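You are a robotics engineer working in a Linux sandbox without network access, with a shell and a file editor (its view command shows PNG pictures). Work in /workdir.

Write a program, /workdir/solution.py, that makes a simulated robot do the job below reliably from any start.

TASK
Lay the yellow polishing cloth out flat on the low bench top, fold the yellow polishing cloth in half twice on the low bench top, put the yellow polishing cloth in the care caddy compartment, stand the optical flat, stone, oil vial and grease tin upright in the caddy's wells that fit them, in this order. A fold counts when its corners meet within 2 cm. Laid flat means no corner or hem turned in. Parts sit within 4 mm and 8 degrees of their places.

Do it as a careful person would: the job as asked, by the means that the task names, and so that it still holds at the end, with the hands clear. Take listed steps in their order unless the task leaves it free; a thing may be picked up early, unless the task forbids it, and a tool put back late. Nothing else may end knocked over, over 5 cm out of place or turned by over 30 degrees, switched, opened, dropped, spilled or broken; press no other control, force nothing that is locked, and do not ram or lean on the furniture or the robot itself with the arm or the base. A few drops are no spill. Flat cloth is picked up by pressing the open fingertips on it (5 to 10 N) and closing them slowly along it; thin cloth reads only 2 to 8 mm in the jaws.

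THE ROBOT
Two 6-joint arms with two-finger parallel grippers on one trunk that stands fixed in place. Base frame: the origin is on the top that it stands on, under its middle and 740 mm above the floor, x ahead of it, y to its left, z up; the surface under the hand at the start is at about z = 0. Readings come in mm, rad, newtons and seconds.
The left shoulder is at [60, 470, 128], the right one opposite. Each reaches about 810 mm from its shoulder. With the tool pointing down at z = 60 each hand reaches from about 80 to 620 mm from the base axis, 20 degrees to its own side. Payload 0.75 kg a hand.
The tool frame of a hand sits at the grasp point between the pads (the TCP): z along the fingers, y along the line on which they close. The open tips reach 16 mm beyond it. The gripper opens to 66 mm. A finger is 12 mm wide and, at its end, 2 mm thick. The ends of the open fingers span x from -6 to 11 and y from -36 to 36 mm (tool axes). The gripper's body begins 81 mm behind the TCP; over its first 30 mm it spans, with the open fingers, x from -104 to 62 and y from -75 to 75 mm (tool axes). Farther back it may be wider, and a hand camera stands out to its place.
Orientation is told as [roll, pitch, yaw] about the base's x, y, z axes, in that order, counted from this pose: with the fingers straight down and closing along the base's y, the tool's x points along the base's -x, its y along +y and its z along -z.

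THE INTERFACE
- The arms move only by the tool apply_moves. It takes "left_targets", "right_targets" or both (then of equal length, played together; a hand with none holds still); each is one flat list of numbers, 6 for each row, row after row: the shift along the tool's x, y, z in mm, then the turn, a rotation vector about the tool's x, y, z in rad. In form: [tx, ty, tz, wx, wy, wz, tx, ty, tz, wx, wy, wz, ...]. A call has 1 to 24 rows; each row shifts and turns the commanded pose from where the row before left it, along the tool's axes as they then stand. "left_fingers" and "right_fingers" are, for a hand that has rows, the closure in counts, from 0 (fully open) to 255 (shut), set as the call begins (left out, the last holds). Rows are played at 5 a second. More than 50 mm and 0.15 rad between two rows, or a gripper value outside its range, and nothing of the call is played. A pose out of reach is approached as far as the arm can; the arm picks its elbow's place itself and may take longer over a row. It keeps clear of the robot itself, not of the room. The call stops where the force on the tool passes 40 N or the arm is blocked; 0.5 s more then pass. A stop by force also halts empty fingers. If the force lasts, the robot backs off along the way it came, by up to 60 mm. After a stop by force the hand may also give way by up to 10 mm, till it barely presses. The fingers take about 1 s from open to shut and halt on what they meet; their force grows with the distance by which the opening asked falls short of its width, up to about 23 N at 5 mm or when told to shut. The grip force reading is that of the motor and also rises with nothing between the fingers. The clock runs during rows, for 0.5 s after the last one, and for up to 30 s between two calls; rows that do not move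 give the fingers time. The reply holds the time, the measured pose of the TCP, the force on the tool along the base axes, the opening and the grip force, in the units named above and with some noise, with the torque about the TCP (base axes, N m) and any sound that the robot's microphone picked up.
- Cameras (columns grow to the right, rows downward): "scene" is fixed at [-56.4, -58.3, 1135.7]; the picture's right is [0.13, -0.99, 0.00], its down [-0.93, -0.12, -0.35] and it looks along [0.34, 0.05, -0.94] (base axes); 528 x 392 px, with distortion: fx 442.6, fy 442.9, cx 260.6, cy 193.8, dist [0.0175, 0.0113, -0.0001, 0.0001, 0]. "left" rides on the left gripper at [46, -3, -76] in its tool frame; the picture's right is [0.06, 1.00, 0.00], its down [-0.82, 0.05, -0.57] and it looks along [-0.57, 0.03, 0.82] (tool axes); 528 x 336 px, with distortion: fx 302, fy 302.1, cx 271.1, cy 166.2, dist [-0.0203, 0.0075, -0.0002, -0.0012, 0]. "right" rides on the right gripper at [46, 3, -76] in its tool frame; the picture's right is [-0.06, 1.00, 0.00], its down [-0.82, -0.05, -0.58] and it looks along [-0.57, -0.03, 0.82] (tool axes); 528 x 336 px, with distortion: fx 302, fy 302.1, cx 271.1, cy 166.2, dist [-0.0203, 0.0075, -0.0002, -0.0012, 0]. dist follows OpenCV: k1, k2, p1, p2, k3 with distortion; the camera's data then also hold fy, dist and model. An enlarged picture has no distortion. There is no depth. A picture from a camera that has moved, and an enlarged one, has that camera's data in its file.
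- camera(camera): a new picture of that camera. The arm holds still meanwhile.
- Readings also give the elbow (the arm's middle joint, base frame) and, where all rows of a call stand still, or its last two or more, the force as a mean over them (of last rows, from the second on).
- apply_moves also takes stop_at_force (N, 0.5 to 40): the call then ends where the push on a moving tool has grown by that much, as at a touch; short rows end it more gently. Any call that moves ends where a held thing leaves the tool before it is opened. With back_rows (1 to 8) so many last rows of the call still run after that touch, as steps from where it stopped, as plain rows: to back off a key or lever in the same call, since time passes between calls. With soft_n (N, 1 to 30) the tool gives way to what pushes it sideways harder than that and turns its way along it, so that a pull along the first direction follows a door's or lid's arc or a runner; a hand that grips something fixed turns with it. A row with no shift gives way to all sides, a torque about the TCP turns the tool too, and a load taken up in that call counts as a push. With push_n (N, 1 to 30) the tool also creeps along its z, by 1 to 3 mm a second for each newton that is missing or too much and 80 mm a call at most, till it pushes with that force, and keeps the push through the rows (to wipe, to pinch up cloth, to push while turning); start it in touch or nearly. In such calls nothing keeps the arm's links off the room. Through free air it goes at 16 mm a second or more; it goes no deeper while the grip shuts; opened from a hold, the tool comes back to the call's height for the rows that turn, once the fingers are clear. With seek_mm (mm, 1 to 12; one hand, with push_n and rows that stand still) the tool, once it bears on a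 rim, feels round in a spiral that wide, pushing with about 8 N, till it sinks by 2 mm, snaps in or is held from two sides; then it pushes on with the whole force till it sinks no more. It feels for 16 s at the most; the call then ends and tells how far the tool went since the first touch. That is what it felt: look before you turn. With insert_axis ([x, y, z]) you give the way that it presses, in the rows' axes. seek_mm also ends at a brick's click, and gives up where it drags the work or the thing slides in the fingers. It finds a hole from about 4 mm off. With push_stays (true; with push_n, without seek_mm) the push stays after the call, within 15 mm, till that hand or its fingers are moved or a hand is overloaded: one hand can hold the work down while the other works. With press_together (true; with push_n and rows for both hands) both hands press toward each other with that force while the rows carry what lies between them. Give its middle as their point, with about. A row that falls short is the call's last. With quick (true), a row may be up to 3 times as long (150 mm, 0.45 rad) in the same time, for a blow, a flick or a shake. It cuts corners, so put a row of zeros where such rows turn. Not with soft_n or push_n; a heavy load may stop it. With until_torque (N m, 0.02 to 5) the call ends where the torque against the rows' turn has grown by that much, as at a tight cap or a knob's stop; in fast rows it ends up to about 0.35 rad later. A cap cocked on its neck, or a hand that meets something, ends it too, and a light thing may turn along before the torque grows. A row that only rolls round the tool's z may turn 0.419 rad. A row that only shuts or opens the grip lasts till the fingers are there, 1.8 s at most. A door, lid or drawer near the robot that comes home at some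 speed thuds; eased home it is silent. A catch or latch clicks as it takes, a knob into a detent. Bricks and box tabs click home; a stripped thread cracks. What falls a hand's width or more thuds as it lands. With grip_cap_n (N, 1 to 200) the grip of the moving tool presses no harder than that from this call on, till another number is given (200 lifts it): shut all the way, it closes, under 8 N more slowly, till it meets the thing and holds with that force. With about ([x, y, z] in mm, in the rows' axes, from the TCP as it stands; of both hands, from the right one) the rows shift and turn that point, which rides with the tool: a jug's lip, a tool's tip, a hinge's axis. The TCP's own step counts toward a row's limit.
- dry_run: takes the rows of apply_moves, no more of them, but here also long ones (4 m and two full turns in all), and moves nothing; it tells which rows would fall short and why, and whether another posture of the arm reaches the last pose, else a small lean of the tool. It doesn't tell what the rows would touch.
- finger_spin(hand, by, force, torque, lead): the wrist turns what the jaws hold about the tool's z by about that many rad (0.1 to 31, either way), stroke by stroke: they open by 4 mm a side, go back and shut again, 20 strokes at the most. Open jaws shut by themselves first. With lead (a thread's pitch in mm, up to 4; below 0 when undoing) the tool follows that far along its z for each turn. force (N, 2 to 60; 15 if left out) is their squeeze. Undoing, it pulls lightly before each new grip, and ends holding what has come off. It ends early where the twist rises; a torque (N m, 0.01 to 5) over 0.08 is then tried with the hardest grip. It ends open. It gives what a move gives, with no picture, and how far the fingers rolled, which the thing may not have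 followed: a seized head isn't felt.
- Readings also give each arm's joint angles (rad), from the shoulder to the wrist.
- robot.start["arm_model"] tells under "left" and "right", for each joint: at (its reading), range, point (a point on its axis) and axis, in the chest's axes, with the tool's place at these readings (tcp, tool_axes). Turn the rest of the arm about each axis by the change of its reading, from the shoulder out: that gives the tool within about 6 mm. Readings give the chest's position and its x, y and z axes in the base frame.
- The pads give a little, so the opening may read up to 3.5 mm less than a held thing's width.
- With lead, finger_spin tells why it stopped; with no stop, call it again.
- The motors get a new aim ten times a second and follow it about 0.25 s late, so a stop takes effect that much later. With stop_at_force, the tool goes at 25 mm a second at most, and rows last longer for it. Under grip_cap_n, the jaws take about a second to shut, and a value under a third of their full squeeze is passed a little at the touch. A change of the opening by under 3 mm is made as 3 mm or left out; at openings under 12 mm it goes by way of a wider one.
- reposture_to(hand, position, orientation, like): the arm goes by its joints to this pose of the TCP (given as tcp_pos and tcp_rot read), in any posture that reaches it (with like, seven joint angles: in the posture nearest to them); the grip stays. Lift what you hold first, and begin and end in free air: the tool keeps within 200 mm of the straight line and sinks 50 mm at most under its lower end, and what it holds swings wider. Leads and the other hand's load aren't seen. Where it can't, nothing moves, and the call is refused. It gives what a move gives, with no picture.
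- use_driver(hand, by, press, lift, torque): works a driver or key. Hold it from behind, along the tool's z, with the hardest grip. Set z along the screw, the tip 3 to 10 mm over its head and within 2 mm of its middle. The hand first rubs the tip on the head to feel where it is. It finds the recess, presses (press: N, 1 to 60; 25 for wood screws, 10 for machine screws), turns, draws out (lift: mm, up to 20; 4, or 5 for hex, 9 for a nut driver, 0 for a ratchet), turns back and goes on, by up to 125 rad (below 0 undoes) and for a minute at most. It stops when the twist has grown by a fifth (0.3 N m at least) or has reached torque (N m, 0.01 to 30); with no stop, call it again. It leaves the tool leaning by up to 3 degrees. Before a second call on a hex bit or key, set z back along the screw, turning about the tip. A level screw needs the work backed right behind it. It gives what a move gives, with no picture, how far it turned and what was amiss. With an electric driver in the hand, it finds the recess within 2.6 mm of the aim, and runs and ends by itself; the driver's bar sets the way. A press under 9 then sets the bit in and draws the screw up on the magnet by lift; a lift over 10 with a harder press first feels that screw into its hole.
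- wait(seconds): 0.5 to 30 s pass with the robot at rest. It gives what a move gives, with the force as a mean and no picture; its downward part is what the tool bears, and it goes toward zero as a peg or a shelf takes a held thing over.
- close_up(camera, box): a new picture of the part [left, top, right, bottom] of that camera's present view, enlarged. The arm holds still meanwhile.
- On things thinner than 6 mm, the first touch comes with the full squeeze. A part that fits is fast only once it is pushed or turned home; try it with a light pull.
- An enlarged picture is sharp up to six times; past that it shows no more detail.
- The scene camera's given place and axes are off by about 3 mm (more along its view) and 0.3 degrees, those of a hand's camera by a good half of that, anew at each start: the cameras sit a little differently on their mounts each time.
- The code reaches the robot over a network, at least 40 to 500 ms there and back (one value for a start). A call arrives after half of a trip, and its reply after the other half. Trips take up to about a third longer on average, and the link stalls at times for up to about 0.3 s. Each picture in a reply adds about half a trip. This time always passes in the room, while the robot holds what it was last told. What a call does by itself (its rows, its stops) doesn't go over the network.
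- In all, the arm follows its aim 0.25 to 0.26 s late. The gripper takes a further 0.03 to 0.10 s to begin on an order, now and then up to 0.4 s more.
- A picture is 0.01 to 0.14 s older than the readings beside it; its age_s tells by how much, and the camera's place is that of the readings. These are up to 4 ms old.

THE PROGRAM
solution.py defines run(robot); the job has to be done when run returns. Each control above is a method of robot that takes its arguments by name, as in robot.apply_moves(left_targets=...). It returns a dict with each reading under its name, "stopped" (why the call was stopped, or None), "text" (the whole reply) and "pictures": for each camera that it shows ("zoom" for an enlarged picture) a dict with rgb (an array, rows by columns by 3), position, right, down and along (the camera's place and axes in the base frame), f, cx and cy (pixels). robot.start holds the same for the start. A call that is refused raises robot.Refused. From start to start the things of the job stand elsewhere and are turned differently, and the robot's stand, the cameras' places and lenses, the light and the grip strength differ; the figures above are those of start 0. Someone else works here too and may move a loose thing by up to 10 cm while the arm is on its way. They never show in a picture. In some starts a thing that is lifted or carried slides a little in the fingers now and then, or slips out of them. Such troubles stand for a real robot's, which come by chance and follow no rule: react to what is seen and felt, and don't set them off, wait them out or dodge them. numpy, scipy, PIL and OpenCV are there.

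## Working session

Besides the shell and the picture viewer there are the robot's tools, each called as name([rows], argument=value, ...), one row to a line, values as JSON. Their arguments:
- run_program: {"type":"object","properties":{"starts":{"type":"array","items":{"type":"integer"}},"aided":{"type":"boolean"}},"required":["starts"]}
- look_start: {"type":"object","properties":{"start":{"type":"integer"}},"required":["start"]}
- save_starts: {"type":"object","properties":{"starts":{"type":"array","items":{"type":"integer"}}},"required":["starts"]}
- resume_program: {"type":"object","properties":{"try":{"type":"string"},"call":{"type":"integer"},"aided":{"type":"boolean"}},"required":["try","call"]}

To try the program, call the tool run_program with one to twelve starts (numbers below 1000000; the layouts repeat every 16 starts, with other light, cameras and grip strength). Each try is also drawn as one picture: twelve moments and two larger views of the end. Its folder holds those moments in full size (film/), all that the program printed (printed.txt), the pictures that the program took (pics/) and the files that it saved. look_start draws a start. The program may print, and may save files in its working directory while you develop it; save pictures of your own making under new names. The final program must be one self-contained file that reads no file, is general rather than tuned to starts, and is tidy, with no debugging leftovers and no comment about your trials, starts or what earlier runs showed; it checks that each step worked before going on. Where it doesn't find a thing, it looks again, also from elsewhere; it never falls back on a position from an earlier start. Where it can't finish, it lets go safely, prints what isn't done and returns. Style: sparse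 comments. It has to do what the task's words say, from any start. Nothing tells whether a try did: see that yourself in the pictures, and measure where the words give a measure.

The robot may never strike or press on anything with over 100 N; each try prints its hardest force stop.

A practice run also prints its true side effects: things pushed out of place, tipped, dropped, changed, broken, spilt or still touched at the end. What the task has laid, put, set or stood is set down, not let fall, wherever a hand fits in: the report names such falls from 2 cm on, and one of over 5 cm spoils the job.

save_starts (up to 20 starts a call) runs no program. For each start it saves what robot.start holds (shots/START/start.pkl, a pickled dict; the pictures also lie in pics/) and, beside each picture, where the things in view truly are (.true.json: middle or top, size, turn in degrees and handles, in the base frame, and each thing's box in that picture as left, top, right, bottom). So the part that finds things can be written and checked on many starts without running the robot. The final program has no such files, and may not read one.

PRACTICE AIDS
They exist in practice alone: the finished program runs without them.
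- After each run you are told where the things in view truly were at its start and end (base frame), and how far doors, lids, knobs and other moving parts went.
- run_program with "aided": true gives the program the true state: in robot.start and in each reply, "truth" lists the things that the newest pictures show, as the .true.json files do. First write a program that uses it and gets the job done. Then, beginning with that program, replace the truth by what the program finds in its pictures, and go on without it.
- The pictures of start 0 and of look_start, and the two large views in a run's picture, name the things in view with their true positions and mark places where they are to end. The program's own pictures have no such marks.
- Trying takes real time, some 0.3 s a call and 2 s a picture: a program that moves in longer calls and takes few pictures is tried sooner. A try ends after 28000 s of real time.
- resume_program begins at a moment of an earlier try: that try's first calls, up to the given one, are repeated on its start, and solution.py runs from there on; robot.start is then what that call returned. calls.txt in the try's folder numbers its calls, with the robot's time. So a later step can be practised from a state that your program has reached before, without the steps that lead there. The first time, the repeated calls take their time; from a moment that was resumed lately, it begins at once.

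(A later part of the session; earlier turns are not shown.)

```bash
cd /workdir; wc -l src/*.py exp/dbg.py exp/e46.py; ls runs | tail -15
```

```text
  285 src/00_base.py
  271 src/10_rig.py
  281 src/20_see.py
  219 src/25_parts.py
  188 src/30_job.py
  393 src/40_cloth.py
   80 exp/dbg.py
   32 exp/e46.py
 1749 total
060_start9
061_start9
062_start9
063_start0
063_start1
063_start11
063_start12
063_start13
063_start14
063_start15
063_start3
063_start4
063_start5
063_start6
063_start8
```

```bash
cd /workdir; cat src/00_base.py src/10_rig.py
```

```text
import copy
import itertools
import math

import cv2
import numpy as np
from scipy import ndimage, optimize
from scipy.spatial.transform import Rotation

HANDS = ("left", "right")
UP = np.array([0.0, 0.0, 1.0])
DOWN_AXES = np.diag([-1.0, 1.0, -1.0])
FULL_OPEN = 66.0
FINGER_END = np.array([2.5, 0.0, 16.0])


class Failed(Exception):
    pass


def other(hand):
    return HANDS[1 - HANDS.index(hand)]


# ---------------------------------------------------------------- geometry

def vec(*a):
    return np.array(a, float)


def norm(v):
    return float(np.linalg.norm(v))


def unit(v):
    return np.asarray(v, float) / max(norm(v), 1e-9)


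def at(p, z):
    return vec(p[0], p[1], z)


def heading(a):
    return vec(math.cos(a), math.sin(a), 0.0)


def bearing(v):
    return math.atan2(v[1], v[0])


def wrap(a, period=2 * math.pi):
    return (a + period / 2) % period - period / 2


def turn(v):
    return cv2.Rodrigues(np.asarray(v, float))[0]


def turn_of(R):
    return Rotation.from_matrix(R).as_rotvec()


def pose(p, R):
    T = np.eye(4)
    T[:3, :3], T[:3, 3] = R, p
    return T


def inv(T):
    return pose(-T[:3, :3].T @ T[:3, 3], T[:3, :3].T)


def apply(T, P):
    return np.asarray(P, float) @ T[:3, :3].T + T[:3, 3]


def shifted(T, d):
    return pose(T[:3, 3] + d, T[:3, :3])


def pointing_down(yaw=0.0, lean=(0.0, 0.0)):
    """Tool axes turned by yaw, the fingers then leaning toward the level vector lean (rad)."""
    return turn([lean[1], -lean[0], 0.0]) @ turn([0.0, 0.0, yaw]) @ DOWN_AXES


def between(A, B, s):
    w = turn_of(A[:3, :3].T @ B[:3, :3])
    return pose(A[:3, 3] + s * (B[:3, 3] - A[:3, 3]), A[:3, :3] @ turn(s * w))


# ---------------------------------------------------------------- cameras

class View:
    hidden = None

    def __init__(self, pic):
        self.rgb = np.ascontiguousarray(pic["rgb"])
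        self.h, self.w = self.rgb.shape[:2]
        self.K = np.array([[pic["f"], 0, pic["cx"]], [0, pic.get("fy", pic["f"]), pic["cy"]], [0, 0, 1.0]])
        if pic.get("dist") is not None:
            self.rgb = cv2.undistort(self.rgb, self.K, np.asarray(pic["dist"], float))
        u, _, v = np.linalg.svd(np.column_stack([pic["right"], pic["down"], pic["along"]]))
        self.T = pose(pic["position"], u @ v)

    @property
    def eye(self):
        return self.T[:3, 3]

    def scale(self, P):
        """Pixels to the millimetre at this point."""
        return self.K[0, 0] / max((P - self.eye) @ self.T[:3, 2], 30.0)

    def shows(self, uv):
        inside = ((uv > 3) & (uv < [self.w - 4, self.h - 4])).all(1)
        if self.hidden is not None:
            inside[inside] = ~self.hidden[uv[inside, 1].astype(int), uv[inside, 0].astype(int)]
        return inside

    def project(self, P):
        c = (np.asarray(P, float) - self.eye) @ self.T[:3, :3]
        return (c / np.maximum(c[..., 2:], 1e-3) @ self.K.T)[..., :2]

    def rays(self, uv):
        uv = np.asarray(uv, float)
        return np.concatenate([uv, np.ones(uv.shape[:-1] + (1,))], -1) @ np.linalg.inv(self.K).T @ self.T[:3, :3].T

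    def on_level(self, uv, z=0.0):
        d = self.rays(uv)
        return self.eye + d * ((z - self.eye[2]) / np.minimum(d[..., 2:], -1e-3))

    def homography(self, z=0.0):
        R = self.T[:3, :3].T
        return self.K @ np.column_stack([R[:, 0], R[:, 1], R @ (z * UP - self.eye)])


class Grid:
    """A top view: rows run along x, columns along y."""

    def __init__(self, lo, hi, cell=1.0):
        self.lo, self.cell = np.array(lo[:2], float), cell
        self.shape = tuple(int(n) for n in np.ceil((np.array(hi[:2]) - self.lo) / cell))
        self.A = np.array([[0, cell, self.lo[0]], [cell, 0, self.lo[1]], [0, 0, 1.0]])

    def to_world(self, cr):
        return np.asarray(cr, float)[..., ::-1] * self.cell + self.lo

    def to_cell(self, P):
        return ((np.asarray(P, float)[..., :2] - self.lo) / self.cell)[..., ::-1]

    def points(self):
        return self.to_world(np.stack(np.meshgrid(np.arange(self.shape[1]), np.arange(self.shape[0])), -1))

    def warp(self, view, image, z=0.0):
        return cv2.warpPerspective(image, view.homography(z) @ self.A, self.shape[::-1],
                                   flags=cv2.INTER_LINEAR | cv2.WARP_INVERSE_MAP)

    def sample(self, image, P, outside=0.0):
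        cr = self.to_cell(P)
        return ndimage.map_coordinates(image, [cr[..., 1], cr[..., 0]], order=1, cval=outside, output=float)

    def fill(self, polygon, image=None):
        image = np.zeros(self.shape, np.uint8) if image is None else image
        return cv2.fillPoly(image, [np.round(self.to_cell(polygon) * 8).astype(np.int32)], 1, shift=3)


def disc(radius):
    n = 2 * int(round(radius)) + 1
    return cv2.getStructuringElement(cv2.MORPH_ELLIPSE, (n, n))


class Speckles:
    """The bench top's grain as the scene camera sees it; a hand camera finds its place on it."""

    def __init__(self, views, grid):
        self.grid = grid
        self.map, self.known = np.zeros(grid.shape, np.float32), np.zeros(grid.shape, bool)
        for view in views:
            grain, ok = self.grain(view, grid, view.rgb)
            self.map[ok] = grain[ok]
            self.known |= ok

    @staticmethod
    def grain(view, grid, rgb):
        top = grid.warp(view, rgb).astype(np.float32)
        grey = top.mean(2) + 1
        if not (grey > 5).any():
            return np.zeros(grid.shape, np.float32), np.zeros(grid.shape, bool)
        ok = (grey > 0.55 * np.percentile(grey[grey > 5], 85)) & (np.ptp(top, axis=2) < 0.3 * grey)
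        d = np.dstack([grid.points() - view.eye[:2], np.full(grid.shape, -view.eye[2])])
        ok &= (d @ view.T[:3, 2] > 10) & ((d * d).sum(2) < 2.2 * view.eye[2] * view.K[0, 0])
        ok = cv2.erode(ok.astype(np.uint8), np.ones((13, 13), np.uint8)) > 0
        level = np.log(grey)
        fine = cv2.GaussianBlur(level, (0, 0), 0.9) - cv2.GaussianBlur(level, (0, 0), 2.5)
        return np.clip(fine, -0.06, 0.06) * ok, ok

    def matches(self, view, reach, half=18):
        """Rows of (x, y as the view places a patch; x, y where it lies on the map)."""
        c = self.grid.to_cell(view.on_level([view.w / 2, view.h / 4]))[::-1].round().astype(int)
        lo, hi = np.maximum(c - 260, 0), np.minimum(c + 260, self.grid.shape)
        if (hi - lo).min() < 2 * (half + reach) + 2:
            return np.zeros((0, 4))
        part = np.s_[lo[0]:hi[0], lo[1]:hi[1]]
        grid = Grid(self.grid.lo + lo, self.grid.lo + hi - 0.5)
        grain, ok = self.grain(view, grid, cv2.GaussianBlur(view.rgb, (0, 0), 0.8))
        ground, span = self.map[part], half + reach
        cover = cv2.blur((ok & self.known[part]).astype(np.float32), (2 * half, 2 * half))
        found = []
        for r, c in np.argwhere(cover[span:-span:12, span:-span:12] > 0.6) * 12 + span:
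            s = cv2.matchTemplate(ground[r - span:r + span, c - span:c + span],
                                  grain[r - half:r + half, c - half:c + half], cv2.TM_CCOEFF_NORMED)
            _, best, _, (j, i) = cv2.minMaxLoc(s)
            if best > 0.45 and 0 < i < 2 * reach and 0 < j < 2 * reach:
                peak = lambda a, b: 0.5 * (a - b) / (a - 2 * best + b - 1e-9)
                move = vec(j - reach + peak(s[i, j - 1], s[i, j + 1]), i - reach + peak(s[i - 1, j], s[i + 1, j]))
                found.append([*grid.to_world([c, r]), *grid.to_world(move + [c, r])])
        return np.array(found).reshape(-1, 4)


# ---------------------------------------------------------------- arms

class Arm:
    """Kinematics, and a fitted model of where the hand truly is when it reads a pose."""
    JOINTS = [0, 1, 3, 4, 5, 6]
    SPREAD = np.r_[0.01, 0.01, 0.01, 0.04, 0.04, 0.04, [3.0] * 3, [0.005] * 3, [1.5] * 3, [0.004] * 3]

    def __init__(self, model, chest):
        pick = lambda key: np.array([model[key][j] for j in self.JOINTS], float)
        q, points = pick("at"), pick("point") + chest
        self.limits, self.side, self.shoulder = pick("range"), pick("axis")[0][2], points[1]
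        upper = points[2] - self.shoulder
        self.upper, self.fore = norm(upper), norm(points[4] - points[2])
        self.hand = norm(model["tcp"] + chest - points[4])
        self.crook = math.atan2(upper @ heading(self.side * q[0]), upper[2]) - q[1]
        self.fit, self.doubt = np.zeros(len(self.SPREAD)), np.eye(len(self.SPREAD))

    def inverse(self, T):
        """Joint angles (elbow up, wrist bent down), and their axes and places."""
        wrist = T[:3, 3] - self.hand * T[:3, 2]
        w = wrist - self.shoulder
        d = np.clip(norm(w), 60.0, self.upper + self.fore - 0.01)
        swing = bearing(w)
        lift = math.atan2(math.hypot(w[0], w[1]), w[2])
        lift -= math.acos((self.upper ** 2 + d * d - self.fore ** 2) / (2 * self.upper * d))
        bend = math.pi - math.acos((self.upper ** 2 + self.fore ** 2 - d * d) / (2 * self.upper * self.fore))
        F = turn([0, 0, swing]) @ turn([0, lift + bend, 0])
        M = F.T @ T[:3, :3]
        roll, twist = math.atan2(M[1, 2], M[0, 2]), math.atan2(M[2, 1], -M[2, 0])
        pitch = math.acos(max(-1.0, min(1.0, M[2, 2])))
        q = vec(self.side * swing, lift - self.crook, bend + self.crook, self.side * roll, pitch, self.side * twist)
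        axes = np.array([UP, F[:, 1], F[:, 1], F[:, 2], F @ heading(roll + math.pi / 2), T[:3, 2]])
        return q, axes, np.array([self.shoulder, self.shoulder, wrist - self.fore * F[:, 2], wrist, wrist, wrist])

    def margin(self, T):
        """How far (rad) a pose is from joint ends, a stretched elbow, a straight wrist and the trunk."""
        q = self.inverse(T)[0]
        ends = min(np.min(q - self.limits[:, 0]), np.min(self.limits[:, 1] - q))
        inward = -np.sign(self.shoulder[1]) * self.side * q[0]
        return float(min(ends - 0.05, q[2] - self.crook - 0.35, q[4] - 0.2, 2.0 - abs(q[3]), 1.9 + inward, 3 * (1.28 - inward)))

    def sensitivity(self, T):
        _, axes, points = self.inverse(T)
        p, R, E, O = T[:3, 3], T[:3, :3], np.eye(3), np.zeros((3, 3))
        return np.block([[np.cross(axes, p - points).T, E, np.cross(E, p).T, R, O], [axes.T, O, E, O, R]]) * self.SPREAD

    def true(self, T, sign=1.0):
        e = sign * self.sensitivity(T) @ self.fit
        return pose(T[:3, 3] + e[:3], turn(e[3:]) @ T[:3, :3])

    def read(self, T):
        guess = self.true(T, -1.0)
        return guess @ inv(self.true(guess)) @ T

    def learn(self, T, error, spread):
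        J = self.sensitivity(T)
        S = J @ self.doubt @ J.T + spread + np.diag([0.5 ** 2] * 3 + [0.002 ** 2] * 3)
        miss = error - J @ self.fit
        if miss @ np.linalg.solve(S, miss) > 60:
            return False
        gain = self.doubt @ J.T @ np.linalg.inv(S)
        self.fit, self.doubt = self.fit + gain @ miss, self.doubt - gain @ J @ self.doubt
        return True

    def uncertainty(self, T):
        J = self.sensitivity(T)[:3]
        return math.sqrt(np.trace(J @ self.doubt @ J.T))


# ---------------------------------------------------------------- motion and looking

FELL_SHORT = "fell short"


class Rig:
    def __init__(self, robot):
        self.robot = robot
        self.state = dict(robot.start)
        chest = np.array(self.state["chest position"], float)
        self.arm = {h: Arm(robot.start["arm_model"][h], chest) for h in HANDS}
        self.white = None
        self.scene = self.picture("scene")
        self.speckles = None
        self.mount_error = {h: np.zeros(3) for h in HANDS}

    def call(self, name, **args):
        reply = getattr(self.robot, name)(**args)
        self.state.update({k: v for k, v in reply.items() if k != "pictures"})
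        return reply

    def reading(self, hand):
        R = Rotation.from_euler("xyz", self.state[hand + "_tcp_rot"]).as_matrix() @ DOWN_AXES
        return pose(self.state[hand + "_tcp_pos"], R)

    def where(self, hand):
        return self.arm[hand].true(self.reading(hand))

    def width(self, hand):
        return self.state[hand + "_grip_width"]

    def force(self, hand):
        return np.array(self.state[hand + "_wrist_force"], float)

    def picture(self, camera):
        view = View(self.call("camera", camera=camera)["pictures"][camera])
        view.white = self.white if camera == "scene" and self.white is not None else white_of(view)
        return view

    def close_up(self, box):
        view = View(self.call("close_up", camera="scene", box=[int(round(b)) for b in box])["pictures"]["zoom"])
        view.white = self.scene.white
        return view

    def zoom(self, points):
        """A close-up of the scene camera that holds these points."""
        uv = self.scene.project(points)
        size = vec(self.scene.w, self.scene.h)
        half = size / 2 * np.clip((np.ptp(uv, axis=0) / size).max() + 0.01, 1 / 6, 1.0)
        mid = np.clip((uv.min(0) + uv.max(0)) / 2, half, size - half)
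        return self.close_up([*(mid - half), *(mid + half)])

    def tiles(self, lo, hi, span=330.0):
        """Close-ups that cover this part of the bench, each about span mm wide."""
        size = vec(self.scene.w, self.scene.h)
        uv = self.scene.project(np.dstack([Grid(lo, np.add(hi, 20), 20).points()] * 2)[..., :3] * [1, 1, 0]).reshape(-1, 2)
        uv = uv[((uv > 0) & (uv < size)).all(1)]
        mid = at(np.add(lo, hi) / 2, 0)
        box = size * np.clip(span * self.scene.K[0, 0] / norm(mid - self.scene.eye) / size[0], 1 / 6, 1.0)
        counts = np.maximum(1, np.ceil((np.ptp(uv, axis=0) - 0.1 * box) / (0.9 * box))).astype(int)
        slack = np.minimum(np.ptp(uv, axis=0) - box, 0) / 2
        starts = [np.linspace(uv[:, k].min() + slack[k], uv[:, k].max() - box[k] - slack[k], counts[k]) for k in (0, 1)]
        views = []
        for corner in ((u, v) for v in starts[1] for u in starts[0]):
            corner = np.clip(corner, 0, size - box)
            if ((uv > corner + 0.08 * box) & (uv < corner + 0.92 * box)).all(1).any():
                views.append(self.close_up([*corner, *(corner + box)]))
        return views

    def sight_fingers(self, hand):
        """Finds how the hand's camera truly sits, from where it sees the fingers' edges."""
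        view = self.picture(hand)
        view.T = inv(self.reading(hand)) @ view.T
        P, D, half = [], [], self.width(hand) / 2 + 0.65
        for s in (-1, 1):
            rim = np.array([[14.1, half + 14.1, -14], [7.8, half + 2.1, 16], [7.8, half, 16],
                            [-2.1, half, 16], [-9.6, half + 1.2, -14]]) * [1, s, 1]
            for a, b in (rim[0:2], rim[2:4], rim[3:5]):
                marks = np.linspace(0.12, 0.88, 12)
                P += [a + (b - a) * t for t in marks]
                D += [s * unit(b - a)] * len(marks)
        P, D = np.array(P), np.array(D)
        x, share = fit_edges([view], lambda x, _: (P + x, D, np.tile(np.eye(3), (len(P), 1, 1))),
                             [0, 0, 0], [2, 2, 2], (5, 3, 1.5, 1), darker=True)
        if share > 0.7:
            self.mount_error[hand] = x
        return share > 0.7

    def look(self, hand, learn=True):
        """A picture of the hand's camera, placed where it truly is."""
        view = self.picture(hand)
        T, arm = self.reading(hand), self.arm[hand]
        view.mount = shifted(inv(T) @ view.T, -self.mount_error[hand])
        view.T = view.mount
        view.hidden = fingers_in(view, self.width(hand))
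        view.T = arm.true(T) @ view.mount
        view.fixed = bool(learn) and self.speckles is not None and self.locate(view, T, arm)
        view.T = arm.true(T) @ view.mount
        return view

    def locate(self, view, T, arm):
        x = arm.sensitivity(T) @ arm.fit
        for reach in (32, 8, 3) if arm.uncertainty(T) > 2.5 else (10, 3):
            m = self.speckles.matches(view, reach)
            if len(m) >= 12 and reach > 8:
                agree = cv2.estimateAffine2D(m[:, :2].copy(), m[:, 2:].copy(), ransacReprojThreshold=2.0)[1]
                m = m[agree.ravel() > 0]
            if len(m) < 12:
                return False
            uv = view.project(np.c_[m[:, :2], np.zeros(len(m))])

            def misses(x):
                view.T = pose(T[:3, 3] + x[:3], turn(x[3:]) @ T[:3, :3]) @ view.mount
                return np.r_[((view.on_level(uv)[:, :2] - m[:, 2:]) / 0.4).ravel(), x[:3] / 15, x[3:] / 0.1]

            fit = optimize.least_squares(misses, x, loss="soft_l1", x_scale=[1, 1, 1, 0.01, 0.01, 0.01])
            x = fit.x
            misses(x)
        return len(m) >= 25 and arm.learn(T, x, 2 * np.linalg.inv(fit.jac.T @ fit.jac))

    def play(self, paths, fingers=None, **options):
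        """Plays equally long lists of poses, one row each; returns why it stopped, if it did."""
        rows = {}
        for hand, path in paths.items():
            last, rows[hand] = self.reading(hand), []
            for T in path:
                if T is not None and self.arm[hand].margin(T) < -0.15:
                    raise Failed("the %s hand cannot reach %s" % (hand, T[:3, 3].round()))
                T = last if T is None else self.arm[hand].read(T)
                D = inv(last) @ T
                rows[hand].append([*D[:3, 3], *turn_of(D[:3, :3])])
                last = T
        for i in range(0, len(next(iter(rows.values()))), 24):
            args = {h + "_targets": [round(float(x), 5) for r in rows[h][i:i + 24] for x in r] for h in rows}
            for hand, opening in (fingers or {}).items():
                args[hand + "_fingers"] = int(np.clip(round(255 * (1 - opening / FULL_OPEN)), 0, 255))
            stopped = self.call("apply_moves", **args, **options)["stopped"]
            if stopped:
                return stopped
            for hand, path in paths.items():
                T = path[min(i + 23, len(path) - 1)]
                if T is not None and not options and norm(T[:3, 3] - self.where(hand)[:3, 3]) > 35:
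                    return FELL_SHORT
        return None

    def follow(self, ways, step=40.0, twist=0.13, fingers=None, **options):
        """Moves through way points (equally many for each hand) at up to step mm a row."""
        last = {h: self.where(h) for h in ways}
        paths = {h: [] for h in ways}
        for goals in zip(*ways.values()):
            goals = dict(zip(ways, goals))
            gaps = [inv(last[h]) @ goals[h] for h in ways]
            n = max(1, *(math.ceil(max(norm(D[:3, 3]) / step, norm(turn_of(D[:3, :3])) / twist)) for D in gaps))
            for h in ways:
                paths[h] += [between(last[h], goals[h], (i + 1) / n) for i in range(n)]
            last = goals
        return self.play(paths, fingers, **options)

    def lower(self, goals, heights, **options):
        """Comes down on the goals in stages, aiming anew each time, as the joints lag."""
        for z in heights:
            stopped = self.follow({h: [shifted(T, z * UP)] for h, T in goals.items()}, 13.0, **options)
            if stopped:
                return stopped
        return None

    def grip(self, openings, rows=5, **options):
        return self.play({h: [None] * rows for h in openings}, openings, **options)

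    def swing(self, hand, A, B, count=12):
        """Way points from A to B that turn about the shoulder and keep the wrist within its range."""
        arm = self.arm[hand]
        c = at(arm.shoulder, 0)
        spin = lambda angle: pose(c - turn([0, 0, angle]) @ c, turn([0, 0, angle]))
        ends = []
        for T in (A, B):
            angle = bearing(T[:3, 3] - arm.hand * T[:3, 2] - c)
            roll = arm.side * arm.inverse(T)[0][5]
            ends.append((angle, roll, spin(-angle) @ T @ pose(0, turn([0, 0, -roll]))))
        (a, r, A0), (b, s, B0) = ends
        return [spin(a + (b - a) * t) @ between(A0, B0, t) @ pose(0, turn([0, 0, r + (s - r) * t]))
                for t in np.linspace(0, 1, count + 1)[1:]]

    def within_reach(self, hand, T):
        """The pose, drawn toward the shoulder if it lies too far out."""
        arm = self.arm[hand]
        w = T[:3, 3] - arm.hand * T[:3, 2] - arm.shoulder
        most = (arm.upper + arm.fore) * math.cos(0.19)
        if norm(w) <= most:
            return T
        flat = math.hypot(w[0], w[1])
        return shifted(T, at(w, 0) * (math.sqrt(max(most ** 2 - w[2] ** 2, 1.0)) / flat - 1))

    def route(self, goals, height):
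        """Way points up to the height, across, and down to the goals; two hands keep a gap while they turn."""
        ends = [{h: self.where(h) for h in HANDS}, {**{h: self.where(h) for h in HANDS}, **goals}]
        ways = {}
        for hand, B in goals.items():
            high = []
            for end in ends:
                gap = at(end[hand][:3, 3] - end[other(hand)][:3, 3], 0)
                aside = unit(gap) * np.clip((300 - norm(gap)) / 2, 0, 70) * (len(goals) > 1)
                high.append(shifted(end[hand], aside + UP * max(0.0, height - end[hand][2, 3])))
            A = ends[0][hand]
            far = norm((B - A)[:2, 3]) + 300 * norm(turn_of(A[:3, :3].T @ B[:3, :3])) > 15
            way = [shifted(A, UP * (high[0] - A)[2, 3]), high[0]] + self.swing(hand, *high, count=6) if far else [A] * 8
            way.append(shifted(B, UP * (way[-1] - B)[2, 3] * far))
            ways[hand] = [self.within_reach(hand, T) for T in way] + [B]
        return ways

    def travel(self, goals, height=150.0, step=44.0, fingers=None):
        for _ in range(3):
            ways = self.route(goals, height)
            stopped = (self.follow({h: way[:-2] for h, way in ways.items()}, step, fingers=fingers)
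                       or self.follow({h: way[-2:] for h, way in ways.items()}, step))
            if not stopped and all(norm(B[:3, 3] - self.where(h)[:3, 3]) < 25 for h, B in goals.items()):
                return
            log("travel", stopped, {h: (B[:3, 3], self.where(h)[:3, 3]) for h, B in goals.items()})
            height += 30
        raise Failed("a hand did not get to its place")

    def park(self, *hands):
        goals = {}
        for hand in hands or HANDS:
            arm = self.arm[hand]
            out = -1.05 * arm.side
            goals[hand] = pose(at(arm.shoulder + 290 * heading(out), 250), pointing_down(out))
        goals = {h: T for h, T in goals.items() if norm(T[:3, 3] - self.where(h)[:3, 3]) > 30}
        if goals:
            self.travel(goals, 200.0)


def fingers_in(view, opening):
    """Where the fingers hide the view of a hand's camera, which is placed in the tool's frame."""
    hidden = np.zeros((view.h, view.w), np.uint8)
    for s in (-1, 1):
        finger = [[x + np.sign(x) * 0.24 * d, s * (opening / 2 + t * (2.5 + 0.42 * d)), FINGER_END[2] - d]
                  for d in (0, 68) for x in (-2.5, 8.0) for t in (0, 1)]
        cv2.fillConvexPoly(hidden, cv2.convexHull(view.project(finger).round().astype(np.int32)), 1)
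    return cv2.dilate(hidden, disc(4)) > 0


def tip_pose(tip, R):
    return pose(tip - R @ FINGER_END, R)


def tip_of(T):
    return apply(T, FINGER_END)


def leaning(yaw, lean):
    """Tool axes whose closing line stays level while the fingers lean toward the yaw."""
    return pointing_down(yaw, heading(yaw)[:2] * lean)


def stretch_to(arm, tip, R, most=575.0):
    """The pose with its fingertips at tip, leaning as far as the arm's reach demands."""
    forward = heading(np.sign(arm.shoulder[1]) * (math.pi / 2 - 1.23))
    for _ in range(70):
        T = tip_pose(tip, R)
        w = T[:3, 3] - arm.hand * T[:3, 2] - arm.shoulder
        if w @ forward < 0:
            way = -forward
        elif norm(w) > most or (w[2] > 250 and arm.inverse(T)[0][4] > 2.0):
            way = unit(at(w, 0))
        else:
            break
        R = turn(np.cross(way, UP) * 0.025) @ R
    return T
```

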